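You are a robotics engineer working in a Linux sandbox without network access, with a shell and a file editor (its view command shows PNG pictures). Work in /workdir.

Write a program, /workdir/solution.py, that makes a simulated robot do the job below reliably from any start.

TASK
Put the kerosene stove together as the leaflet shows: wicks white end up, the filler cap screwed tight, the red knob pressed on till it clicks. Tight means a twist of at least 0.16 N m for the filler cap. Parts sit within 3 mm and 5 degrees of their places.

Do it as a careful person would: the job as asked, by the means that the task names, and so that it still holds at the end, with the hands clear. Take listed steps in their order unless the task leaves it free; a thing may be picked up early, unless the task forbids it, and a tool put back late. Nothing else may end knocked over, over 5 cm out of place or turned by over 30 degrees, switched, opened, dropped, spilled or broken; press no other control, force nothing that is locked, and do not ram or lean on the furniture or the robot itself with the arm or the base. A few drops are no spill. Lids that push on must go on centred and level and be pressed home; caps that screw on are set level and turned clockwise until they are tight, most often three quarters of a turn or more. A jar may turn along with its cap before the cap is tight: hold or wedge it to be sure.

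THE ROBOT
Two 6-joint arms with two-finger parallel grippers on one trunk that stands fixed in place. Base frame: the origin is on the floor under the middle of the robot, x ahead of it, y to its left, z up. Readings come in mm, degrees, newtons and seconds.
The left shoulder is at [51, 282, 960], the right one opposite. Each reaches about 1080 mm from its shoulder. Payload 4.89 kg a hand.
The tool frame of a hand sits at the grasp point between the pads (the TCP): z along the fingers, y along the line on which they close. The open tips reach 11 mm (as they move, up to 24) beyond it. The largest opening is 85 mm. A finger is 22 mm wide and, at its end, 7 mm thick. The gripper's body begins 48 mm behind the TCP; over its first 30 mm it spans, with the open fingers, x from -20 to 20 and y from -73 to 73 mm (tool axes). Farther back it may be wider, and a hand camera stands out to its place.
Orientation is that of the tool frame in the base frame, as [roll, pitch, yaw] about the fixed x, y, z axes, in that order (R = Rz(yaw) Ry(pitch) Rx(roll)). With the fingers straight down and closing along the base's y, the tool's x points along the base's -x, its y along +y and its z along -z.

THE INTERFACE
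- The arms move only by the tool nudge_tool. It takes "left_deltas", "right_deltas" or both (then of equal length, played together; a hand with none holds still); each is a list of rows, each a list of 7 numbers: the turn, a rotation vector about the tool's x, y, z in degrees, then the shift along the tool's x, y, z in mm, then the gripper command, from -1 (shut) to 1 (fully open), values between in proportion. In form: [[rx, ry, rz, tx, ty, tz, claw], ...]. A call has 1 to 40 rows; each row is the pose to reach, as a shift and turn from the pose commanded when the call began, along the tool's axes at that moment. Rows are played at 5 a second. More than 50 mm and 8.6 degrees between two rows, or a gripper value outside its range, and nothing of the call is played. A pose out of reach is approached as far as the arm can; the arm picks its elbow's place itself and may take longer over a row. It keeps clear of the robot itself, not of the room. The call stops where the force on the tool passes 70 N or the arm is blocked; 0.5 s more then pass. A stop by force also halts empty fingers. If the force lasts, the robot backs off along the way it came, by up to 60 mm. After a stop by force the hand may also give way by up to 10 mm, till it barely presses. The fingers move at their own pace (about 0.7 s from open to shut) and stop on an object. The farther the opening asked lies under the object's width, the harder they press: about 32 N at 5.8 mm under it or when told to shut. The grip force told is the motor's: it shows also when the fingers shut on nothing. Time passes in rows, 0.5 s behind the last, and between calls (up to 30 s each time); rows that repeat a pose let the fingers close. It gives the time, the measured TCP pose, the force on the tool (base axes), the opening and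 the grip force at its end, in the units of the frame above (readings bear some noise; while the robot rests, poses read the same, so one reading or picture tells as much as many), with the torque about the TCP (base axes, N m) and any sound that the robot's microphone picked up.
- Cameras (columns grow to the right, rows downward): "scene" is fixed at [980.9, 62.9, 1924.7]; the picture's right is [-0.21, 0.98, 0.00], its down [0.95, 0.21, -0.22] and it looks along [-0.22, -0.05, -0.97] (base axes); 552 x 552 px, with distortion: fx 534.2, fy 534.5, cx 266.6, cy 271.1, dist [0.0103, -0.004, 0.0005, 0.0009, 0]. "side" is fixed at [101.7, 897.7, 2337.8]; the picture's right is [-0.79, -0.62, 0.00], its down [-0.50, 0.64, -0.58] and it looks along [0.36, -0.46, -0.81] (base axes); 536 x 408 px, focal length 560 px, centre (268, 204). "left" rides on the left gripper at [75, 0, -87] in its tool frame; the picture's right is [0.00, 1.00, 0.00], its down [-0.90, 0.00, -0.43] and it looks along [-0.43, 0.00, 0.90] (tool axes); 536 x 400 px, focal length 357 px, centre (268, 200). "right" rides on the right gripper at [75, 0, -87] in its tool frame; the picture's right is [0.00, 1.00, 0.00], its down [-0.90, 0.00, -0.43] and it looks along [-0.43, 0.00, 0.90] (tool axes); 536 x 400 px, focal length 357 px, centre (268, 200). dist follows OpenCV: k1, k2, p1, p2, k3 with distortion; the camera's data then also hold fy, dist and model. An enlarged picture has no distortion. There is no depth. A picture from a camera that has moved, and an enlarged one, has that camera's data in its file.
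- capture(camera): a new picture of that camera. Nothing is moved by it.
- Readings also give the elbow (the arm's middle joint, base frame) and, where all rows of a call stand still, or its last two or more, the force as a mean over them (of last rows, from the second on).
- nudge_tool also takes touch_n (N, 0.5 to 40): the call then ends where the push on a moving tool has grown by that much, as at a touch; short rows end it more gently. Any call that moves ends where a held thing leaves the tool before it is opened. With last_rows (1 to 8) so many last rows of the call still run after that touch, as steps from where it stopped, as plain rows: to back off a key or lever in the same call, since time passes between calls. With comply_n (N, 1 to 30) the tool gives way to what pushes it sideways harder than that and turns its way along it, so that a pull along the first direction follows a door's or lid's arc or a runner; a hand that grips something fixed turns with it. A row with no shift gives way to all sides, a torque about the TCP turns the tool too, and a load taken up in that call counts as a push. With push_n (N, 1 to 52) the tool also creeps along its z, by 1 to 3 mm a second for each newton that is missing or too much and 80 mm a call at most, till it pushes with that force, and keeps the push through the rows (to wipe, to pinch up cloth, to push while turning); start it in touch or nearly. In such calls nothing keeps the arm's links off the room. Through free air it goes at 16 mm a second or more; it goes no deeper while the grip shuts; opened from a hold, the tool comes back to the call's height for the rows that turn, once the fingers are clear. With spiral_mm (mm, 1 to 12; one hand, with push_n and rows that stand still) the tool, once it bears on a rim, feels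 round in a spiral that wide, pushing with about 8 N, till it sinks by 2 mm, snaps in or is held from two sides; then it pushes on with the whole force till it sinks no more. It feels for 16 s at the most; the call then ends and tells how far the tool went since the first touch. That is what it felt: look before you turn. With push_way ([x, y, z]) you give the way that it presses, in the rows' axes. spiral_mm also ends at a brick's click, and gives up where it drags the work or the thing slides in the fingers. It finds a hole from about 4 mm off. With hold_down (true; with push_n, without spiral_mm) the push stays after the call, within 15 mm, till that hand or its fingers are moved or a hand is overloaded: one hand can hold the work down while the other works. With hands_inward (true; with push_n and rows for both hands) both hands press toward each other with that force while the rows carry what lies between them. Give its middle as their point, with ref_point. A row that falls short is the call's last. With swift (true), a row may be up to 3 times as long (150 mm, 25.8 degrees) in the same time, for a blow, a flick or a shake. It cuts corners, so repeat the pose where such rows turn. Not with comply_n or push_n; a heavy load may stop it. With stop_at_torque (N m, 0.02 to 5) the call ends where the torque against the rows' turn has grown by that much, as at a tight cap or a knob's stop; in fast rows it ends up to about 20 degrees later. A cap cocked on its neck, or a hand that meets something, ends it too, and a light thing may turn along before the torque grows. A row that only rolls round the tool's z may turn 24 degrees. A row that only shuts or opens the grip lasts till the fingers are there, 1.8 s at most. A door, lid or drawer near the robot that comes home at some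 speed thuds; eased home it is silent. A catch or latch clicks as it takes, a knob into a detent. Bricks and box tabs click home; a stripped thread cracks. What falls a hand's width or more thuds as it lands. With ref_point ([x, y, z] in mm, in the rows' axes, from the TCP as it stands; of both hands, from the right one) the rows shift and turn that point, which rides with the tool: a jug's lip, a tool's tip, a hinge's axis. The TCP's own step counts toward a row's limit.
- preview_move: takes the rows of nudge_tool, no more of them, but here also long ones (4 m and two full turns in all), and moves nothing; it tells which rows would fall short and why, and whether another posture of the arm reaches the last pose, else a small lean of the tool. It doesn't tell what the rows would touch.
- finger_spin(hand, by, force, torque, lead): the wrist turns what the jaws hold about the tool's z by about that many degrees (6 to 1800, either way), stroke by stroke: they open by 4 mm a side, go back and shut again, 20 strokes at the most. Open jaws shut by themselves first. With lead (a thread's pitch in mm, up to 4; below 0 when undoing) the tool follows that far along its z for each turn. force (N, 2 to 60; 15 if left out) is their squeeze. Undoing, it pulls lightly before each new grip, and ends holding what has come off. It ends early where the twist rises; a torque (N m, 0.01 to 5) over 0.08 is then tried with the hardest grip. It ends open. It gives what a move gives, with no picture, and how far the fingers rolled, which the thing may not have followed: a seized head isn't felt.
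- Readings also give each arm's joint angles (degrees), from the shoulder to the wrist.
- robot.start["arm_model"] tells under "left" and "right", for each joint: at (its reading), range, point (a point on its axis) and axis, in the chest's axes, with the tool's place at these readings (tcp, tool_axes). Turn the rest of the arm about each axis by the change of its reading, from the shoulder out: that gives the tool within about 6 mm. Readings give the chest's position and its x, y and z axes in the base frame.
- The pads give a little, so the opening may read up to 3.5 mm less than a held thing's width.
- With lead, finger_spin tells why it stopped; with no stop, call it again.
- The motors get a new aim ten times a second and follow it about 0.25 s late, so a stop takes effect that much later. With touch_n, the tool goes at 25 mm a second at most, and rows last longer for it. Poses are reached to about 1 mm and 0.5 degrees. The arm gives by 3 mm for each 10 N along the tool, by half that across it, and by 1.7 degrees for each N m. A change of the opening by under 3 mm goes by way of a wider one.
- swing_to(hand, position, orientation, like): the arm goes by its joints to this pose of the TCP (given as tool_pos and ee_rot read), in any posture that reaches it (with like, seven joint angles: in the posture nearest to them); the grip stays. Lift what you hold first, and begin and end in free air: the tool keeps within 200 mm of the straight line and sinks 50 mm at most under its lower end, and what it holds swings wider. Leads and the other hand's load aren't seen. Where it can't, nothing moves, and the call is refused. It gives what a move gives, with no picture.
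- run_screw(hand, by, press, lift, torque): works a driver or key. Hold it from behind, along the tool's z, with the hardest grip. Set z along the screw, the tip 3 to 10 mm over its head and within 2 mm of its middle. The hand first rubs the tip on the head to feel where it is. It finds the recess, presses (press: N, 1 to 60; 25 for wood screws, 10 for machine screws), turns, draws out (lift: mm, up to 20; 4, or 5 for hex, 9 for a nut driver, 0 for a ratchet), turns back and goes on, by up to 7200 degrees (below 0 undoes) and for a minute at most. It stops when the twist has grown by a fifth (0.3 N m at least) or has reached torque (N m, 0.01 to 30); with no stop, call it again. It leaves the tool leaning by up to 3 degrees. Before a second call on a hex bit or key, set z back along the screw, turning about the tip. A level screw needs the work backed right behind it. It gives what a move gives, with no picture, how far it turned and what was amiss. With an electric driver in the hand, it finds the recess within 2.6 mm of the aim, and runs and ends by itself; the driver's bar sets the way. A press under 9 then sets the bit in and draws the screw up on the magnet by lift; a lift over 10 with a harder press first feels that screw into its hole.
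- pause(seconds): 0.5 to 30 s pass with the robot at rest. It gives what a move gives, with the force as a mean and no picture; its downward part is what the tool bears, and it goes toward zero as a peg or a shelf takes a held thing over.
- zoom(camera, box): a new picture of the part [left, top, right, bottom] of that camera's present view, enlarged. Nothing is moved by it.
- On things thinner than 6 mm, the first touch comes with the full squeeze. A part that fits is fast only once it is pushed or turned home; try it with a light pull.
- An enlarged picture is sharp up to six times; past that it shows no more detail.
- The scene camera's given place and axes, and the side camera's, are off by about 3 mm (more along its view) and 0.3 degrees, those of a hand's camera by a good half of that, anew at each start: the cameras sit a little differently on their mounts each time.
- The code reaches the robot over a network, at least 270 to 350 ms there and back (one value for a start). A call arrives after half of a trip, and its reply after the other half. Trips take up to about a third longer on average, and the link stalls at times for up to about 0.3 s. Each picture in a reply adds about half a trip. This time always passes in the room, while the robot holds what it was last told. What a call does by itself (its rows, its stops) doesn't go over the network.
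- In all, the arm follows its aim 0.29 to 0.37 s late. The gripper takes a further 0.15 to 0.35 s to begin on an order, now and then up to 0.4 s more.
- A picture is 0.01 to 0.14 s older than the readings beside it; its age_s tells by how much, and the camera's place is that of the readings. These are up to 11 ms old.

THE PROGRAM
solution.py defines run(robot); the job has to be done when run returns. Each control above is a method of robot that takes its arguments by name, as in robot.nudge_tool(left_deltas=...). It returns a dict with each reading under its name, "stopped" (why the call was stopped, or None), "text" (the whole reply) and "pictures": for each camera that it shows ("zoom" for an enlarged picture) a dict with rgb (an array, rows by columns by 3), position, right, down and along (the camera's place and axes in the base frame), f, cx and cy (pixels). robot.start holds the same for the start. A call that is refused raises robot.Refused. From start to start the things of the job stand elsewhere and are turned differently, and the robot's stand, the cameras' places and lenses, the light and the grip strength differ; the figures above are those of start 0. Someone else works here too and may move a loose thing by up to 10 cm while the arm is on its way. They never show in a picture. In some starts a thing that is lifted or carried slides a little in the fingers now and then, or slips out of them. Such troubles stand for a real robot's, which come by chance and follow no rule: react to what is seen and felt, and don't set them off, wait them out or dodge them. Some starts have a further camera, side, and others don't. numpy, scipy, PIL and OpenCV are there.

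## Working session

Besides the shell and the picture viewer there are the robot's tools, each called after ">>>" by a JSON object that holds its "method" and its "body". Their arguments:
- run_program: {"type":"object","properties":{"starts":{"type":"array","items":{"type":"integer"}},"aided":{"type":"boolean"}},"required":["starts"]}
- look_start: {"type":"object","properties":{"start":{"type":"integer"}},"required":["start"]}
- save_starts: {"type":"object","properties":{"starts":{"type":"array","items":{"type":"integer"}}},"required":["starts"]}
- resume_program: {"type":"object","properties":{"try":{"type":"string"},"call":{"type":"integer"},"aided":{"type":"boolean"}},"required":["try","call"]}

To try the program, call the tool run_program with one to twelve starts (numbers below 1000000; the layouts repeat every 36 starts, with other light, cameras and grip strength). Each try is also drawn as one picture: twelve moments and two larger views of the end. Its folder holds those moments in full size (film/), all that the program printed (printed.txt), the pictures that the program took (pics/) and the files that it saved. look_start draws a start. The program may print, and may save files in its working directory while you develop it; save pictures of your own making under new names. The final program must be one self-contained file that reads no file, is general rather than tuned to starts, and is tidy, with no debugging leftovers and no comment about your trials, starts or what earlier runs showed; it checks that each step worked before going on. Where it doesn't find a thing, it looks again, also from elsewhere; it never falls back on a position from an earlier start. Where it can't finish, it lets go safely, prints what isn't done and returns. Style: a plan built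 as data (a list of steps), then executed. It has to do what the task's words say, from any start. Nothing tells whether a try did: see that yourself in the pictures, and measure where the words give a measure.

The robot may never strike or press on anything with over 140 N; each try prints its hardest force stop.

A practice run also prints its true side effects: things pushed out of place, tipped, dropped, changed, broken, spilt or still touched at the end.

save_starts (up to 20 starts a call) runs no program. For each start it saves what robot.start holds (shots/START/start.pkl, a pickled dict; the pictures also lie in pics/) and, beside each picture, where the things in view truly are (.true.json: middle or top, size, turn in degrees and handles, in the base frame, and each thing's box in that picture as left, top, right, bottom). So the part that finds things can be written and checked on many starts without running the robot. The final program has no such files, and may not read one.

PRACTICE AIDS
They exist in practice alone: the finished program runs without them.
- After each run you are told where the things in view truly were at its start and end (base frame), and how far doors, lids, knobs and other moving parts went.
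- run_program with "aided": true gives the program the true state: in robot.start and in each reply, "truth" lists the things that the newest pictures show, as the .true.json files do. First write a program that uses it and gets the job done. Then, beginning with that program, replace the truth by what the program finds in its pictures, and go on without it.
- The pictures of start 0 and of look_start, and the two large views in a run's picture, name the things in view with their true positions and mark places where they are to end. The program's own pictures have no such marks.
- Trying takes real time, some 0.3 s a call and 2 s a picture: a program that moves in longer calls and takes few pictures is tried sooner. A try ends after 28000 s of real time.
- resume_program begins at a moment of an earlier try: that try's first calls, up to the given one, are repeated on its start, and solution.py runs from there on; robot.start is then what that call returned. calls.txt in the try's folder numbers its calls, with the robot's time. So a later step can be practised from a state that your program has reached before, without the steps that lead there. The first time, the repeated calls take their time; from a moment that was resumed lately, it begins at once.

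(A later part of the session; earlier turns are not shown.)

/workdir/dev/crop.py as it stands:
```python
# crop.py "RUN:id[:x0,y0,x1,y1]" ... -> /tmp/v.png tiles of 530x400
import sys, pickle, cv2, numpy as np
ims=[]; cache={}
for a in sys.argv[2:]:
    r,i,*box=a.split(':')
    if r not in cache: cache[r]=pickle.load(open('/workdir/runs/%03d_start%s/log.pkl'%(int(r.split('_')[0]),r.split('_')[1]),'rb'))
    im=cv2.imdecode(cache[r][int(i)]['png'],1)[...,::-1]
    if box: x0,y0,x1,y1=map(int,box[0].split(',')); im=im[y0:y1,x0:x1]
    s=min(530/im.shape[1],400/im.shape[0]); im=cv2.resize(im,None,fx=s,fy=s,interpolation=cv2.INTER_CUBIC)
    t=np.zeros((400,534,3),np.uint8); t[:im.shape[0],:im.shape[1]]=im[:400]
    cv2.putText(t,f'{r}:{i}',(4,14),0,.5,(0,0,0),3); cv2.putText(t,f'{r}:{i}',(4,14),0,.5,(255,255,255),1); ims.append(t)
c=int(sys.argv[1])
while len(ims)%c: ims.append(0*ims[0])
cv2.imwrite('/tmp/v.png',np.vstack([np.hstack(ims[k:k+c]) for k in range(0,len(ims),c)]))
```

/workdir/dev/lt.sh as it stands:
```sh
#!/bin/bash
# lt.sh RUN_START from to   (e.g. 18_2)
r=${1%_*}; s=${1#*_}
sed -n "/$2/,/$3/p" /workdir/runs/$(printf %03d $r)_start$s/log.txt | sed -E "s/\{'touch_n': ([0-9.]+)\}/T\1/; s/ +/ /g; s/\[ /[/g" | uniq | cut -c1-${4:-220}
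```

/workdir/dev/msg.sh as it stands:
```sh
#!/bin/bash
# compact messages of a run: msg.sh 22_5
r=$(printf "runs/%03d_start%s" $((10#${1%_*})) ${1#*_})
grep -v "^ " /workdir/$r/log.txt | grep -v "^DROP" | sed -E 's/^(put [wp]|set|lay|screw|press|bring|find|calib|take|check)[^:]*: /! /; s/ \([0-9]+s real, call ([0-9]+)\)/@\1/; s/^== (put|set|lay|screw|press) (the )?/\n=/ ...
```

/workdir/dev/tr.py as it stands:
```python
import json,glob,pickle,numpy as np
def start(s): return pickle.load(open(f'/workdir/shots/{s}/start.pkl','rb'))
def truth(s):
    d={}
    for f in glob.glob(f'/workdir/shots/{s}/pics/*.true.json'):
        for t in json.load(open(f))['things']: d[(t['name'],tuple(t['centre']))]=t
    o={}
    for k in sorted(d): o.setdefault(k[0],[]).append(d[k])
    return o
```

```bash
cd /workdir; dev/lt.sh 22_16 "== bring" "== calib" 200 | head -90
```

```text
== bring the tank within reach (25s real, call 13)
 14l t24 n18 [824. 55.4 1024.2] F[-0.2 -0.1 0.4] g85.1/0 
 see tank [12] 0.91/537 [871.4 35.9 744.4 lean 0.3 yaw 178.7]
 16l t28 n9 [868. 58.9 945.9] F[-0.1 -0.4 -0.1] g85.1/0 
 see tank [13] 0.90/474 [873.2 37.4 744.3 lean 0.3 yaw 178.7]
 18l t31 n9 [832.1 52.1 916. ] F[-0.1 0.4 -0.4] g85.1/0 
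 see tank [14] 0.94/450 [869.1 36.5 743.0 lean 0.2 yaw 178.8]
 20l t35 n9 [850.3 21.6 945.6] F[0.8 0. -0.3] g85.1/0 
 see tank [15] 0.94/479 [869.7 33.0 744.6 lean 0.2 yaw 178.7]
 22l t40 n14 [738.1 267.6 1094.1] F[0.1 0. 0.4] g85.1/0 
 see tank [16] 0.95/496 [871.8 38.6 742.1 lean 0.2 yaw 178.8]
 see tank [12] 0.91/538 [873.1 33.7 740.0 lean 0.0 yaw 178.9]
 see tank [13] 0.89/474 [873.1 33.7 740.0 lean 0.0 yaw 178.9]
 see tank [14] 0.93/451 [873.1 33.7 740.0 lean 0.0 yaw 178.9]
 see tank [15] 0.93/479 [873.1 33.7 740.0 lean 0.0 yaw 178.9]
 see tank [16] 0.95/496 [873.1 33.7 740.0 lean 0.0 yaw 178.9]
 CAL left [-1.5 -0.3 0.5] [-0.1 0.5 5.6] [-0.01, -0.07, -0.24] [873.1 33.7 740.0 lean 0.0 yaw 178.9] scene [0.9 -1.2 0. ]
 24l t46 n13 [878.3 32.5 918.9] F[-0.1 0.2 -0.6] g62.1/0 
 see tank [17] 0.85/432 [873.2 33.3 740.0 lean 0.0 yaw 178.9]
 26l t49 n7 [875.7 31.6 891.3] F[0. -0.7 0.6] g62.1/0 T4 
 see tank [18] 0.85/379 [873.3 33.8 740.0 lean 0.0 yaw 178.9]
 28l t52 n8 [875.6 33.5 861. ] F[0.1 0.8 0.5] g62.1/0 T4 
 29l t55 n2 [875.1 32.9 862.7] F[-1.5 -2.3 3.2] g48.8/24 
 GRASP tank left head -21 tilt 8 gap 48.8 hold [18.8 -0. 119.5]
 30l t57 n5 [876.7 33.4 863.8] F[-0.4 -0.5 -21.7] g48.8/24 
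 31l t59 n4 [853.1 33.5 886.5] F[-0.6 0.3 -0.4] g4.0/2 stopped in row 4 (left hand): the held thing left the tool; the commanded pose is now the measured one
bring the tank within reach: the tank slipped out of the fingers
 32l t61 n5 [853.8 33.6 1019.7] F[-0.2 -0.9 0.2] g0.0/19 
 33l t66 n20 [397.1 330. 1039. ] F[0.9 -0.1 0.5] g0.0/20 
 see heat shield [20] 0.97/132 [938.1 -231.4 740.0 lean 0.0 yaw 0.0]
 see pan support [21] 0.91/220 [894.0 349.3 740.0 lean 0.0 yaw 30.4]
 see wick block [22] 0.98/50 [756.8 -184.8 740.0 lean 0.0 yaw 91.8]
 see post block [23] 0.97/36 [685.4 328.1 740.0 lean 0.0 yaw 90.6]
 see red knob [24] 0.98/49 [731.6 -373.6 740.0 lean 0.0 yaw 0.0]
 see filler cap [25] 0.96/52 [675.3 8.8 740.0 lean 0.0 yaw 0.0]
 see flame spreader [26] 0.94/97 [796.1 -355.7 740.0 lean 0.0 yaw 0.0]
 see outer chimney [27] 0.92/132 [1129.5 -346.8 740.0 lean 0.0 yaw 0.0]
 see inner chimney [28] 0.95/112 [848.1 -475.2 740.0 lean 0.0 yaw 0.0]
 survey tank [[852, 33]]
 see tank [29] 0.90/551 [855.3 35.1 740.0 lean 0.0 yaw 177.8]
== calibrate the hand cameras (75s real, call 44)
== bring the tank within reach (641s real, call 309)
 310l t719 n20 [862.5 42.9 922.7] F[0. 1. 0.5] g62.0/0 
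 see tank [161] 0.87/385 [854.3 42.8 740.0 lean 0.0 yaw 178.5]
 312l t723 n8 [861.2 40.4 890.9] F[0. 0.3 0.3] g62.0/0 T4 
 see tank [162] 0.80/380 [854.3 42.7 740.0 lean 0.0 yaw 178.6]
 314l t726 n8 [860.9 40.5 861.1] F[0. -0.8 -0.6] g62.0/0 T4 
 315l t729 n2 [859.9 40.4 861.2] F[-0.2 0.6 -0.2] g48.7/23 
 GRASP tank left head -21 tilt 0 gap 48.7 hold [6.7 -0. 121.1]
 316l t731 n5 [860.7 40.3 865.5] F[-1.4 -0.5 -22.4] g48.7/23 
 317l t732 n11 [861.2 40.7 880.4] F[0.3 0.2 0.1] g0.5/2 stopped in row 2 (left hand): the held thing left the tool; the commanded pose is now the measured one
bring the tank within reach: the tank slipped out of the fingers
 318l t733 n3 [860.4 38.7 964.6] F[0.2 -0.3 0.4] g0.0/20 
 319l t738 n21 [401. 329.7 1039.3] F[-0.3 0.3 -1.1] g0.0/20 
 see heat shield [164] 0.97/132 [938.1 -231.4 740.0 lean 0.0 yaw 0.0]
 see pan support [165] 0.92/220 [894.0 349.3 740.0 lean 0.0 yaw 30.4]
 see wick block [166] 0.98/50 [756.8 -184.8 740.0 lean 0.0 yaw 91.8]
 see post block [167] 0.97/36 [685.5 328.1 740.0 lean 0.0 yaw 90.6]
 see flame spreader [168] 0.92/97 [796.0 -355.7 740.0 lean 0.0 yaw 0.0]
 see outer chimney [169] 0.92/132 [1129.5 -346.8 740.0 lean 0.0 yaw 0.0]
 see inner chimney [170] 0.95/112 [848.1 -475.2 740.0 lean 0.0 yaw 0.0]
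 survey tank [[854, 43]]
 see tank [171] 0.87/545 [855.7 41.9 740.0 lean 0.0 yaw 177.2]
 329l t752 n20 [860.1 40.7 925.3] F[0.1 0.1 -0.2] g62.1/0 
 see tank [172] 0.86/399 [855.7 41.7 740.0 lean 0.0 yaw 177.5]
 331l t756 n8 [862.5 40.9 890.4] F[-0.3 1. 0.6] g62.1/0 T4 
 see tank [173] 0.83/343 [855.6 41.8 740.0 lean 0.0 yaw 177.5]
 333l t759 n8 [861.3 40.9 858.4] F[0.6 0.3 0.2] g62.1/0 T4 
 334l t762 n2 [861.3 40.6 861.3] F[-1. -0.3 5.3] g48.0/23 
 GRASP tank left head -13 tilt 0 gap 48.0 hold [5.6 0. 118.4]
 335l t763 n5 [862. 40.3 863.6] F[0.3 -0.7 -21.5] g48.0/23 
 336l t766 n12 [819.3 48.6 881.6] F[0.7 0.1 0.4] g10.4/2 stopped in row 8 (left hand): the held thing left the tool; the commanded pose is now the measured one
bring the tank within reach: the tank slipped out of the fingers
 337l t768 n5 [819.3 48.4 1019.7] F[0.7 -0.5 -0.2] g0.1/19 
 338l t772 n19 [398. 330.8 1039. ] F[-1.2 0.4 0.6] g0.1/19 
 see heat shield [175] 0.98/132 [938.1 -231.4 740.0 lean 0.0 yaw 0.0]
 see pan support [176] 0.92/220 [894.0 349.3 740.0 lean 0.0 yaw 30.4]
 see wick block [177] 0.98/50 [756.8 -184.8 740.0 lean 0.0 yaw 91.8]
 see post block [178] 0.97/36 [685.5 328.1 740.0 lean 0.0 yaw 90.6]
 see flame spreader [179] 0.94/97 [796.0 -355.7 740.0 lean 0.0 yaw 0.0]
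 see outer chimney [180] 0.92/132 [1129.5 -346.8 740.0 lean 0.0 yaw 0.0]
 see inner chimney [181] 0.94/112 [848.1 -475.2 740.0 lean 0.0 yaw 0.0]
 survey tank [[819, 50]]
 see tank [182] 0.91/521 [820.3 49.3 740.0 lean 0.0 yaw 178.3]
== put wick 1 in (699s real, call 347)
 348r t784 n16 [733.3 -128.7 874.8] F[0.3 -0.3 -0.5] g22.2/0 
 see wick block [183] 0.96/46 [758.7 -183.5 740.0 lean 0.0 yaw 92.1]
 see wick [183] 0.64/42 [737.4 -130.2 745.0 lean 0.3 yaw 92.1]
 350r t788 n10 [737.3 -129.7 830.9] F[0.1 -0.4 0.3] g22.2/0 T4 
 see wick block [184] 0.94/33 [758.6 -183.4 740.0 lean 0.0 yaw 92.1]
```

```bash
cd /workdir; for r in 22_5 22_7 22_14 22_16; do echo "## $r"; dev/msg.sh $r 420; done
```

```text
## 22_5
=red knob on@35|! red knob slip
== bring tank within reach@102|! tank slip
=wick 1 in@120|! wick slip|found wick [694 -61 744] lean 92 to 56 err [-0.9 -0.2 0.5] tilt 90|4 ! left hand was stopped on its way: stopped in row 12 (left hand): force on tool changed by as much as was asked; commanded pose now lies on row's line, as far along as tool got|! left hand was stopped on its way: stopped in row 13 (left hand): force on tool changed by as much as was asked; commanded pose now lies on row's
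=wick 3 in@260|! wick slip|found wick [738 -79 744] lean 87 to 147 err [-1.2 0.4 0.3] tilt 90|6 ! there is no way to grip wick|FAILED put wick 3 in
=wick 4 in@360|! wick slip|found wick [ 728 -194 745] lean 92 to 3 err [-1.2 0.2 1.2] tilt 90|! right hand was stopped on its way: stopped in row 10 (right hand): force on tool changed by as much as was asked; commanded pose now lies on row's line, as far along as tool got|5 ! right hand was stopped on its way: stopped in row 12 (right hand): force on tool changed by as much as was asked; commanded pose now lies on r
=wick 5 in@482|! wick slip|found wick [719 -56 743] lean 87 to 95 err [-0.8 0.4 -0.3] tilt 90|6 ! there is no way to grip wick|FAILED put wick 5 in
=wick 6 in@615|! wick slip|! left hand was stopped on its way: it fell short of its aim|found wick [734 -89 744] lean 87 to 157 err [-1.1 0.4 0.5] tilt 90|5 ! there is no way to grip wick|FAILED put wick 6 in
=wick 7 in@906|! wick slip|found wick [733 12 825] lean 70 to 84 err [-1.1 -0.1 1. ] tilt 71|6 ! there is no way to grip wick|FAILED put wick 7 in
=wick 8 in@1001|! wick slip|found wick [725 135 826] lean 116 to 117 err [-0.4 1. -0.6] tilt 115|6 ! there is no way to grip wick|FAILED put wick 8 in
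=inner chimney on@1134|! inner chimney slip|6 ! right hand does not reach high enough|FAILED set inner chimney on
=flame spreader on@1227|! flame spreader meets nothing to stand on|put [870.7 -296.2 740.0 lean 0.0 yaw 0.0]|! flame spreader meets nothing to stand on|put [870.2 -296.8 740.0 lean 0.0 yaw 0.0]|! flame spreader meets nothing to stand on|put [869.6 -297.8 740.0 lean 0.0 yaw 0.0]|! flame spreader meets nothing to stand on|put [869.0 -298.3 740.0 lean 0.0 yaw 0.0]|! flame spreader meets nothing to stand on|put [867.6 -2
=outer chimney on@1455|! outer chimney slip|! right hand was stopped on its way: stopped in row 3 (right hand): force on tool changed by as much as was asked; commanded pose now lies on row's line, as far along as tool got|put [991.1 -191.5 740.0 lean 0.0 yaw 0.0]
=heat shield on@1528|! heat shield does not go onto its seat|! right hand was stopped on its way: stopped in row 27 (right hand): force on tool changed by as much as was asked; commanded pose now lies on row's line, as far along as tool got|put [859.7 -143.6 740.0 lean 0.0 yaw 0.0]|! heat shield does not go onto its seat|put [858.9 -143.6 740.0 lean 0.0 yaw 0.0]|! heat shield does not go onto its seat|put [858.8 -143
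=post 1 in@1930|! post slip|found post [672 384 743] lean 90 to 92 err [-25.3 1. -74.5] tilt 0|6 ! there is no way to grip post|FAILED put post 1 in
=post 3 in@2095|! post slip|! left hand was stopped on its way: it fell short of its aim|found post [721 385 768] lean 90 to 92 err [ 25.4 -89. -49.9] tilt 0|5 ! there is no way to grip post|FAILED put post 3 in
=pan support on@2310|! pan support slip|6 ! left hand does not reach high enough|FAILED lay pan support on
== take hands away@2394|END 5549s real|
## 22_7
=red knob on@47|! red knob slip|found red knob [732 51 824] lean 1 to -61 
=filler cap on@118|! filler cap is not where it was expected|! filler cap slip|! filler cap does not go onto its seat|put [695.5 146.9 740.0 lean 0.0 yaw 0.0]|! filler cap does not go onto its seat|put [696.5 146.0 740.0 lean 0.0 yaw 0.0]|3 ! fingers met something above filler cap|FAILED screw filler cap on
=wick 1 in@353|! wick slip|found wick [796 77 822] lean 156 to -4 err [ 49.3 156.2 56.8] tilt 0|6 ! there is no way to grip wick|FAILED put wick 1 in
=wick 2 in@453|! wick slip|found wick [789 -16 818] lean 86 to -87 err [ 0.8 0.3 -0.9] tilt 90
=wick 3 in@538|! wick slip|found wick [843 -7 814] lean 76 to -18 err [ 0.4 0.2 -4.3] tilt 90|put [666.1 -12.0 744.0 lean 90.0 yaw -135.6]
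=wick 4 in@640|! wick slip|found wick [ 746 -134 777] lean 0 to 29 err [ 0.8 -0.1 -0. ] tilt 0
=wick 5 in@710|! wick slip|found wick [852 93 854] lean 40 to -162 err [-0. -0.2 0.4] tilt 41
=wick 6 in@797|! wick slip|found wick [805 0 835] lean 0 to -177 err [ 0.1 0.4 -0.2] tilt 0
=wick 8 in@893|! wick slip|! left hand does not reach high enough|found wick [812 6 819] lean 93 to -12 err [1. 0. 0.3] tilt 90|5 ! there is no way to grip wick|FAILED put wick 8 in
=inner chimney on@1102|! inner chimney slip|found inner chimney [825 -95 768] lean 89 to -106 err [ 0.7 -0. 1.1] tilt 90
=flame spreader on@1212|! flame spreader slip
=outer chimney on@1253|! outer chimney slip
=heat shield on@1307|! heat shield slip
=post 1 in@1352|! post slip|found post [700 309 767] lean 89 to 83 |6 ! there is no way to grip post|FAILED put post 1 in
=post 4 in@1469|! post slip|found post [ 775 -126 754] lean 89 to 107 |6 ! there is no way to grip post|FAILED put post 4 in
=pan support on@1624|! pan support slip|found pan support [867 309 789] lean 20 to 82 |! pan support meets nothing to stand on|put [866.3 306.9 780.1 lean 19.7 yaw 7.8]|! pan support meets nothing to stand on|put [866.2 306.8 780.0 lean 19.7 yaw 7.9]|! pan support meets nothing to stand on|put [867.9 306.8 780.0 lean 19.5 yaw 7.5]|! pan support meets nothing to stand on|put [868.7 307.8 780.0 lean 19.4 yaw 7.6]|! pan
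== take hands away@1836|END 4063s real|
## 22_14
== bring tank within reach@13|! tank is not where it was expected|6 ! there is no way to grip tank|FAILED bring tank within reach|END 133s real|
## 22_16
== bring tank within reach@13|! tank slip
=red knob on@54|! red knob slip
=filler cap on@99|! filler cap slip|found filler cap on tank [858 142 830] lean 2 to 171 err [ 0.8 0.4 -0.5] tilt 0|! filler cap slip|found filler cap on tank [859 142 830] lean 2 to 166 err [ 0.2 0.6 -0.2] tilt 0|! filler cap slip|found filler cap on tank [859 142 831] lean 1 to 165 err [0.6 0.6 0.1] tilt 0|! filler cap slip|found filler cap on tank [858 142 831] lean 2 to 173 err [ 0.7 -0.2 0. ] tilt 0|! filler cap
== bring tank within reach@309|2 ! tank slip
=wick 1 in@347|! wick slip|found wick [778 35 821] lean 163 to 171 err [ 7.8 88.7 2.3] tilt 90|6 ! there is no way to grip wick|FAILED put wick 1 in
=wick 2 in@442|! wick slip|found wick [792 66 822] lean 155 to 13 err [-18.5 41.2 -27.1] tilt 69|6 ! there is no way to grip wick|FAILED put wick 2 in
=wick 4 in@560|! wick slip|found wick [864 64 822] lean 157 to 11 err [ 30.2 51.1 -23. ] tilt 0|6 ! there is no way to grip wick|FAILED put wick 4 in
=wick 5 in@656|! wick slip|found wick [811 79 823] lean 154 to -52 err [ 0.7 54.4 -26.2] tilt 69|6 ! there is no way to grip wick|FAILED put wick 5 in
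=wick 6 in@751|! wick slip|found wick [829 80 822] lean 27 to 29 err [ 18.3 55.8 -27.1] tilt 69|6 ! there is no way to grip wick|FAILED put wick 6 in
=wick 8 in@867|! wick slip|found wick [916 32 819] lean 89 to 143 err [-0.1 0.9 0.9] tilt 90|! wick does not sit right
=inner chimney on@957|! inner chimney does not go onto its seat|put [851.1 -473.4 740.0 lean 0.0 yaw 0.0]|! inner chimney does not go onto its seat|put [852.8 -472.4 740.0 lean 0.0 yaw 0.0]|! flame spreader seems to have been moved|! inner chimney does not go onto its seat|put [853.3 -472.3 740.0 lean 0.0 yaw 0.0]
=outer chimney on@1234|put [937.5 -426.8 740.0 lean 0.0 yaw 0.0]|! outer chimney slip|6 ! right hand does not reach high enough|FAILED set outer chimney on
=post 3 in@1383|! post slip|found post [710 303 767] lean 90 to 91 err [ 27. -90.1 -50.8] tilt 0|6 ! there is no way to grip post|FAILED put post 3 in
=pan support on@1474|! pan support slip
== take hands away@1510|END 3179s real|
```

```bash
cd /workdir; dev/lt.sh 22_5 "== set the inner" "== set the flame" 170 | grep -v "see \(heat\|pan\|wick\|post\|flame\|outer\)" | head -50
```

```text
== set the inner chimney on (3082s real, call 1134)
 1135r t2915 n19 [886. -405.9 858.2] F[0.8 -0.1 0.6] g75.1/0 
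 see inner chimney [740] 0.93/112 [893.1 -407.6 740.0 lean 0.0 yaw 0.0]
 1137r t2917 n2 [888.9 -407.3 857.5] F[0.2 0. -0.6] g75.1/0 T4 
 1138r t2920 n10 [891.6 -407.1 816.4] F[-0.4 -0.5 -0.7] g75.1/0 T4 
 1139r t2923 n2 [891.6 -407.1 816.5] F[0. -0.2 -0.1] g55.2/40 
 GRASP inner chimney right head -10 tilt 8 gap 55.2 hold [9. 0. 75.9]
 1140r t2925 n6 [891.1 -407.7 846.9] F[0.2 -0.1 -0.6] g55.2/40 
 1141r t2927 n4 [891.6 -406.9 957.6] F[0.2 -0.3 -0.2] g55.2/40 
DROP inner chimney row 14
 1142r t2934 n18 [770. 79.2 958.2] F[0.4 0.4 0. ] g0.1/31 
set the inner chimney on: the inner chimney slipped out of the fingers
 1143r t2936 n3 [771.8 78.4 1020.5] F[0. 0.9 0.1] g0.1/30 
 1144r t2940 n20 [400.9 -328.9 1040. ] F[-0.8 0. 0.4] g0.1/30 
 see tank [742] 0.93/526 [774.6 79.9 740.0 lean 0.0 yaw 178.5]
 survey inner chimney [[1131, 351], [1145, 508], [1137, 508]]
 see inner chimney [749] 0.34/112 [1130.3 349.2 740.0 lean 0.0 yaw 0.0]
 see inner chimney [750] 0.26/112 [1141.5 506.0 740.0 lean 0.0 yaw 0.0]
 see inner chimney [751] 0.23/112 [1142.0 506.2 740.0 lean 0.0 yaw 0.0]
 1156r t2954 n17 [865.6 -375.8 1043.3] F[-1.7 -0.3 0.2] g85.0/0 
set the inner chimney on: the right hand does not reach high enough
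 1158r t2960 n17 [399.1 -333. 1039.8] F[0.9 -0.2 0.3] g85.0/0 
 see tank [754] 0.93/526 [774.6 79.9 740.0 lean 0.0 yaw 178.5]
 survey inner chimney [[1131, 351], [1145, 508], [1137, 508]]
 see inner chimney [761] 0.34/112 [1130.3 349.3 740.0 lean 0.0 yaw 0.0]
 see inner chimney [762] 0.27/112 [1140.3 505.3 740.0 lean 0.0 yaw 0.0]
 see inner chimney [763] 0.26/112 [1142.1 506.1 740.0 lean 0.0 yaw 0.0]
 1170r t2973 n17 [867.6 -374.6 1044.4] F[0.6 -0.1 0.8] g85.0/0 
set the inner chimney on: the right hand does not reach high enough
 1172r t2979 n17 [400.3 -331.1 1039.9] F[-0.5 0.9 -0.1] g85.0/0 
 see tank [766] 0.93/526 [774.6 79.9 740.0 lean 0.0 yaw 178.5]
 survey inner chimney [[1131, 351], [1145, 508], [1137, 508]]
 see inner chimney [773] 0.36/112 [1129.8 360.7 740.0 lean 0.0 yaw 0.0]
 see inner chimney [774] 0.24/112 [1141.3 505.9 740.0 lean 0.0 yaw 0.0]
 see inner chimney [775] 0.24/112 [1142.0 506.3 740.0 lean 0.0 yaw 0.0]
 1184r t2992 n17 [865.9 -374.6 1043.2] F[-0.5 0.4 -0.1] g85.0/0 
set the inner chimney on: the right hand does not reach high enough
 1186r t2997 n17 [400.5 -329.2 1039.1] F[-0.4 -0.3 0.2] g85.0/0 
 see tank [778] 0.94/526 [774.6 79.9 740.0 lean 0.0 yaw 178.5]
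 survey inner chimney [[1129, 355], [1146, 507]]
 see inner chimney [785] 0.35/112 [1129.8 360.6 740.0 lean 0.0 yaw 0.0]
 see inner chimney [786] 0.27/112 [1135.2 506.2 740.0 lean 0.0 yaw 0.0]
 1197r t3011 n17 [865.4 -374.9 1044.6] F[-0.6 -0.5 0.1] g85.0/0 
set the inner chimney on: the right hand does not reach high enough
 1199r t3016 n17 [400.2 -329.8 1039.2] F[-0.8 0.2 0.9] g85.0/0 
 see tank [789] 0.93/526 [774.6 79.9 740.0 lean 0.0 yaw 178.5]
 survey inner chimney [[1129, 355], [1145, 508], [1137, 508]]
 see inner chimney [796] 0.35/112 [1130.2 349.2 740.0 lean 0.0 yaw 0.0]
 see inner chimney [797] 0.21/112 [1141.9 505.8 740.0 lean 0.0 yaw 0.0]
 see inner chimney [798] 0.23/112 [1142.0 506.2 740.0 lean 0.0 yaw 0.0]
```

```bash
cd /workdir; dev/lt.sh 22_5 "== put wick 1" "== put wick 2" 170 | grep -v "see \(heat\|pan\|wick b\|post\|flame\|outer\|inner\)" | grep -v LEAD | sed -n '14,60p'; dev/lt.sh 22_5 "== put wick 6" "== put wick 7" 170 | grep -B4 -A1 "fell short"
```

```text
 130r t352 n4 [694. -33.8 1021.5] F[0.3 -0.3 0. ] g0.0/31 
 131r t356 n16 [402.4 -332. 1039.7] F[0.3 -0.4 0.4] g0.0/31 
 see tank [62] 0.96/544 [774.6 79.9 740.0 lean 0.0 yaw 178.5]
 141r t366 n12 [632.4 -138.9 1035.6] F[-0.9 0.2 -0.2] g85.3/0 
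 143r t369 n8 [524.4 -88.9 1020.8] F[0.4 -0.6 -0.2] g85.3/0 
 145r t374 n14 [609. -255.5 1019.8] F[0. -0.8 -0.1] g85.3/0 
 see wick [70, 71, 72] 0.27/126 [650.1 -130.2 745.0 lean 6.7 yaw 91.1]
 147r t378 n12 [402.1 -331.6 1041.1] F[0.1 0.4 0.3] g85.3/0 
 157r t396 n15 [674.1 -49.6 1071.8] F[-0.1 -0.6 -0.3] g85.3/0 
 159r t399 n8 [561.7 -9. 1039.9] F[-0.2 0. 0.2] g85.3/0 
 161r t404 n14 [659.3 -168.3 1040.4] F[-0.1 0.6 0. ] g85.3/0 
 see wick [82, 83, 84] 0.72/156 [682.3 -78.5 745.2 lean 92.0 yaw -38.8]
found wick on None [694 -61 744] lean 92 to 56 err [-0.9 -0.2 0.5] tilt 90
 163r t418 n12 [401.1 -331.1 1040.7] F[0.1 0.8 -0.6] g85.3/0 
 164l t423 n19 [715.3 -34.4 888.7] F[-0.3 0. -0.2] g21.7/0 
 see wick [85] 0.93/30 [682.0 -79.2 743.1 lean 91.7 yaw -37.8]
 see tank [85] 0.64/73 [775.1 79.1 740.0 lean 0.0 yaw 177.8]
 166l t427 n21 [713.5 -33.5 839.2] F[-0.8 0.4 1. ] g21.7/0 T4 TOUCH@12
put wick 1 in: the left hand was stopped on its way: stopped in row 12 (left hand): the force on the tool changed by as much as was asked; the commanded pose now lies on 
 167l t429 n2 [713.1 -33.1 887. ] F[-0.1 0.6 0.6] g21.7/0 
 168l t434 n19 [400. 330.7 1038.4] F[-0.8 0.6 0.1] g21.7/0 
 see tank [87] 0.96/544 [774.6 79.9 740.0 lean 0.0 yaw 178.5]
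 178l t448 n20 [711.8 -33.7 888.6] F[0.4 -0.8 0.4] g21.7/0 
 see wick [95] 1.00/30 [681.3 -79.9 741.2 lean 91.5 yaw -37.2]
 see tank [95] 0.64/73 [775.0 79.1 740.0 lean 0.0 yaw 177.9]
 180l t453 n21 [711.2 -33.8 839.3] F[-0.8 0.4 1.4] g21.7/0 T4 TOUCH@12
put wick 1 in: the left hand was stopped on its way: stopped in row 12 (left hand): the force on the tool changed by as much as was asked; the commanded pose now lies on 
 181l t454 n2 [710.2 -34.2 888.5] F[-0.7 0.9 0.7] g21.7/0 
 182l t459 n19 [401.6 329.6 1039.9] F[1. 0. 0.1] g21.7/0 
 see tank [97] 0.96/544 [774.6 79.9 740.0 lean 0.0 yaw 178.5]
 192l t473 n20 [710.6 -34.2 888.5] F[0.6 -0.3 -0.4] g21.7/0 
 see wick [105] 0.97/31 [680.7 -81.2 738.0 lean 91.3 yaw -36.9]
 see tank [105] 0.63/68 [775.3 79.3 740.0 lean 0.0 yaw 177.8]
 194l t478 n22 [711.3 -34.9 839.4] F[0.3 0.4 1. ] g21.7/0 T4 TOUCH@12
put wick 1 in: the left hand was stopped on its way: stopped in row 12 (left hand): the force on the tool changed by as much as was asked; the commanded pose now lies on 
 195l t479 n2 [710.5 -33.9 889.5] F[0.1 -0.3 -0.6] g21.7/0 
 196l t484 n19 [399.4 329.1 1038.8] F[-0.4 -0.3 0. ] g21.7/0 
 see tank [107] 0.96/544 [774.6 79.9 740.0 lean 0.0 yaw 178.5]
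 206l t498 n20 [710.3 -36. 889. ] F[-0.8 0.1 0.9] g21.7/0 
 see wick [115] 0.85/40 [679.5 -82.1 736.3 lean 89.8 yaw -33.7]
 see tank [115] 0.48/67 [771.8 82.5 740.0 lean 0.0 yaw -179.7]
 208l t503 n22 [711.5 -37.7 839.2] F[-0.4 0.1 1.6] g21.7/1 T4 TOUCH@12
put wick 1 in: the left hand was stopped on its way: stopped in row 12 (left hand): the force on the tool changed by as much as was asked; the commanded pose now lies on 
 209l t504 n2 [709.4 -37. 886.6] F[-0.6 0.5 -0.4] g21.7/0 
 210l t509 n19 [402. 330.1 1040. ] F[-0.3 -0.2 -0.2] g21.7/0 
 see tank [117] 0.96/544 [774.6 79.9 740.0 lean 0.0 yaw 178.5]
 220l t524 n20 [711.8 -38.6 888.9] F[-0.1 0. -0.9] g21.7/0 
 746l t1833 n8 [804.1 410.7 1057.6] F[0. -0.7 0.3] g85.6/0 
 748l t1840 n29 [927.4 206.5 923.3] F[-0.1 0.5 0.1] g85.6/0 left hand out of reach, approached as far as the arm can: row 23 (row 23: joint 3 at its end (1 is at the shou
 749l t1841 n8 [928. 206.4 924.1] F[-0.3 0.5 -0.9] g85.6/0 left hand out of reach, approached as far as the arm can: row 2 (row 2: joint 3 at its end (1 is at the shoulde
 750l t1843 n8 [927.9 206.6 926.2] F[-0.1 0. -0.6] g85.6/0 left hand out of reach, approached as far as the arm can: row 2 (row 2: joint 3 at its end (1 is at the shoulde
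put wick 6 in: the left hand was stopped on its way: it fell short of its aim
 751l t1848 n22 [397.8 328.1 1041.8] F[0.5 -0.5 0.5] g85.6/0 
```

```bash
cd /workdir; for r in 022_start5 022_start7 022_start16; do grep -B1 "^found post" runs/$r/log.txt | cut -c1-120; done; grep -A3 "^DROP post" runs/022_start7/log.txt | cut -c1-130; cat dev/lv.py; cat dev/dry.py
```

```text
   see post [1127, 1128, 1129] 0.84/50 [674.7 311.1 743.5 lean 90.1 yaw -178.2]
found post on None [672 384 743] lean 90 to 92 err [-25.3   1.  -74.5] tilt 0
--
   see post [1268, 1269, 1270] 0.95/43 [723.4 313.0 768.0 lean 89.9 yaw -179.0]
found post on None [721 385 768] lean 90 to 92 err [ 25.4 -89.  -49.9] tilt 0
   see post [725, 726, 727] 0.82/62 [692.3 237.1 766.0 lean 88.9 yaw -0.8]
found post on None [700 309 767] lean 89 to 83 
--
   see post [840, 841, 842] 0.81/72 [796.2 -196.8 752.5 lean 88.8 yaw 30.3]
found post on None [ 775 -126  754] lean 89 to 107 
   see post [805, 806, 807] 0.86/70 [711.5 231.0 766.8 lean 89.7 yaw -180.0]
found post on None [710 303 767] lean 90 to 91 err [ 27.  -90.1 -50.8] tilt 0
DROP post row 0
   1363l t2922 n10 [ 695.5  186.6 1088.3] F[ 0.2 -0.1  0.1] g0.0/26  heard: thud
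put post 1 in: the post slipped out of the fingers
   1364l t2926 n13 [ 402.1  329.4 1042.9] F[0.4 0.4 0. ] g0.0/26  
--
DROP post row 9
   1478l t3306 n10 [ 766.5  171.1 1091. ] F[0.3 0.2 0.2] g0.3/26  heard: thud, thud
put post 4 in: the post slipped out of the fingers
   1479l t3310 n15 [ 401.6  330.7 1040.7] F[ 0.5 -0.2 -0.1] g0.3/26  
# view log pictures: lv.py RUN ids(py expr) [cols] [scale] [raw]
import sys, pickle, glob, cv2, numpy as np
run = sys.argv[1]
d = '/workdir/runs/%03d_start%s' % (int(run.split('_')[0]), run.split('_')[1])
L = pickle.load(open(d + '/log.pkl', 'rb'))
ids = eval(sys.argv[2]); ids = [ids] if isinstance(ids, int) else list(ids)
cols = int(sys.argv[3]) if len(sys.argv) > 3 else 2
sc = float(sys.argv[4]) if len(sys.argv) > 4 else 1.5
raw = len(sys.argv) > 5
ims = []
for i in ids:
    e = L[i]; im = cv2.imdecode(e['png'], 1)[..., ::-1].copy()
    h, w = im.shape[:2]; s = sc * 536 / w
    im = cv2.resize(im, None, fx=s, fy=s, interpolation=cv2.INTER_CUBIC)
    txt = f"{i % len(L)} {e['arm']} "
    last = {}
    for f in e['fits']: last[f['kind']] = f
    for n, f in enumerate(last.values()):
        txt += f"{f['kind'][:6]} {f['s']:.2f} "
        if raw: continue
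        col = [(0, 255, 255), (255, 0, 255), (0, 255, 0)][n % 3]
        for p in f['pix']:
            cv2.circle(im, tuple(int(v) for v in np.round(((p + .5) * s - .5) * 16)), 16, col, -1, cv2.LINE_AA, 4)
    if last and not raw:
        hid = np.unpackbits(f['hidden'])[:h * w].reshape(h, w)
        cs, _ = cv2.findContours(cv2.resize(hid, im.shape[1::-1], interpolation=cv2.INTER_NEAREST), cv2.RETR_LIST, cv2.CHAIN_APPROX_SIMPLE)
        cv2.drawContours(im, cs, -1, (255, 128, 0), 1)
    cv2.putText(im, txt, (4, 14), 0, 0.5, (0, 0, 0), 3); cv2.putText(im, txt, (4, 14), 0, 0.5, (255, 255, 255), 1)
    ims.append(im)
H = max(i.shape[0] for i in ims); W = max(i.shape[1] for i in ims)
rows = -(-len(ims) // cols); out = np.zeros((rows * H, min(cols, len(ims)) * W, 3), np.uint8)
for k, im in enumerate(ims):
    y, x = k // cols * H, k % cols * W; out[y:y + im.shape[0], x:x + im.shape[1]] = im
cv2.imwrite('/tmp/v.png', out); print(out.shape)
import sys,time,pickle
from tr import *
exec(''.join(open(f'/workdir/src/{n}.py').read() for n in('p1_parts','p2_sight','p3_arm','p4_bench','p5_job')))
np.set_printoptions(suppress=True,precision=0)
LAY=pickle.load(open('/workdir/dev/lay.pkl','rb'))
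class Fake:
    def __init__(s,n):
        s.start=start(n);s.st=dict(s.start);s.rows=0;s.calls=0;s.pics=0;s.minspare=99
    def nudge_tool(s,**k):
        for a in s.job.arms:
            rows=k.get(a.name+'_deltas')
            if rows:
                assert len(rows)<=40
                r=np.array(rows);d=np.diff(np.vstack([np.zeros(7),r]),axis=0);assert np.linalg.norm(d[:,3:6],axis=1).max()<50,d
                s.rows+=len(rows);s.calls+=1
                for row in r: s.minspare=min(s.minspare,a.spare(a.aim@Pose(row[3:6],rotation(row[:3]))))
                p=a.aim@Pose(r[-1,3:6],rotation(r[-1,:3]))
                s.st[a.name+'_tool_pos']=p.p;s.st[a.name+'_ee_rot']=Rotation.from_matrix(p.R).as_euler('xyz',degrees=True)
                s.st[a.name+'_finger_gap']=max(a.gap,s.width if a.gap==0 else 0)
        s.st['stopped']=None;s.st['text']='snap torque asked';return s.st
    def finger_spin(s,**k): return s.st
    def capture(s,camera,**k):
        s.pics+=1;a=[a for a in s.job.arms if a.name==camera][0];c=a.pose@CAMERA_MOUNT
        p=dict(rgb=np.zeros((40,53,3),'u1'),position=c.p,right=c.R[:,0],down=c.R[:,1],along=c.R[:,2],f=35.,cx=26,cy=20)
        return dict(pictures={camera:p,'zoom':p})
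    zoom=capture
def survey(s):
    for a in s.arms: s.park(a)
    s.edge,L=s.robot.lay
    for t in s.things:
        if t.on is None: t.place=standing(*L[t.kind.name]);t.lost=False
Job.survey=survey
Job.measure=lambda s,*a,**k:True
Match.extent=lambda s,p:99
Arm.spin=lambda s,*a,**k:True
Job.check_neighbours=lambda s,*a:True
Job.both_views=lambda s,*a:[]
Job.lower=lambda s,arm,pose,f=3:(arm.rise(-s.height_over(arm,pose)),0)[1]
def cal(s,arm): arm.calibrated=True
Job.calibrate=cal
_g=Job.grasp
def grasp(s,t,*a,**k):
    s.robot.width=t.kind.grip.width;arm=_g(s,t,*a,**k)
    c=Clutter(s.placed()).crowding(arm,arm.pose,t.kind.grip.approach,t)
    s.robot.log.append(f'{t.kind.name[:5]}:{arm.name[0]}{180-arm.pose.lean:.0f}/{wrap(bearing(arm.pose.R[:,1])-90):.0f}'+(f'!{c:.0f}' if c>12 else ''));return arm
Job.grasp=grasp
_l=Job.let_go
def let_go(s,arm,*a):
    t=arm.load;c=Clutter(s.placed()).crowding(arm,arm.pose.shifted(4*UP*(t.kind is not TANK)),t.kind.grip.release,t);s.robot.log[-1]+=f'>{wrap(bearing(arm.pose.R[:,1])-90):.0f}'+(f'!{c:.0f}' if c>12 else '')+(f'{t.pose.p[:2]}' if t is s.tank else '')
    _l(s,arm,*a)
Job.let_go=let_go
if __name__=='__main__':
  for n in eval(sys.argv[1]):
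    t0=time.time();r=Fake(n);r.lay=LAY[n];r.log=[];j=Job(r);r.job=j
    if n==9: r.lay[1]['inner chimney']=(np.array([657,-297,740.]),0)
    try:
        for st in PLAN: getattr(j,st.action.__name__)(*st.arguments)
    except Trouble as e: r.log.append(f'TROUBLE {st.title} {e}')
    print(n,' '.join(l for l in r.log if len(sys.argv)>2 or not l.startswith('wick') or '!' in l),f'| rows {r.rows} calls {r.calls} pics {r.pics} spare {r.minspare:.0f} {time.time()-t0:.0f}s',flush=True)
```

```bash
cd /workdir; python dev/crop.py 3 22_5:1127 22_5:1128 22_5:1268 22_7:725 22_7:840 22_16:805; cd dev; python dry.py "range(20)" | grep -o "^[0-9]* \|[a-z]*:[^ ]*![0-9]*[^ ]*" | tr '\n' ' ' | fold -w 200
```

```text
0  outer:r8/-10>17!13 1  outer:r29/-20>20!20 2  outer:r29/-20>13!20 3  outer:r8/-10>24!13 4  outer:r15/-10>20!18 5  outer:r29/-10>27!20 6  outer:r22/-10>20!18 7  outer:r15/-10>24!18 8  outer:r15/0>20!
18 9  outer:r8/-10>20!13 10  outer:r8/-20>11!13 11  outer:r22/-10>20!18 :r29/-10>20!13 12  outer:r15/-10>16!18 13  outer:r8/-20>17!13 14  outer:r8/-10>20!13 15  outer:r8/-10>13!13 16  outer:r8/-10>27!
13 17  outer:r15/0>33!18 18  outer:r22/-20>16!18 19  outer:r29/-20>17!20 
```

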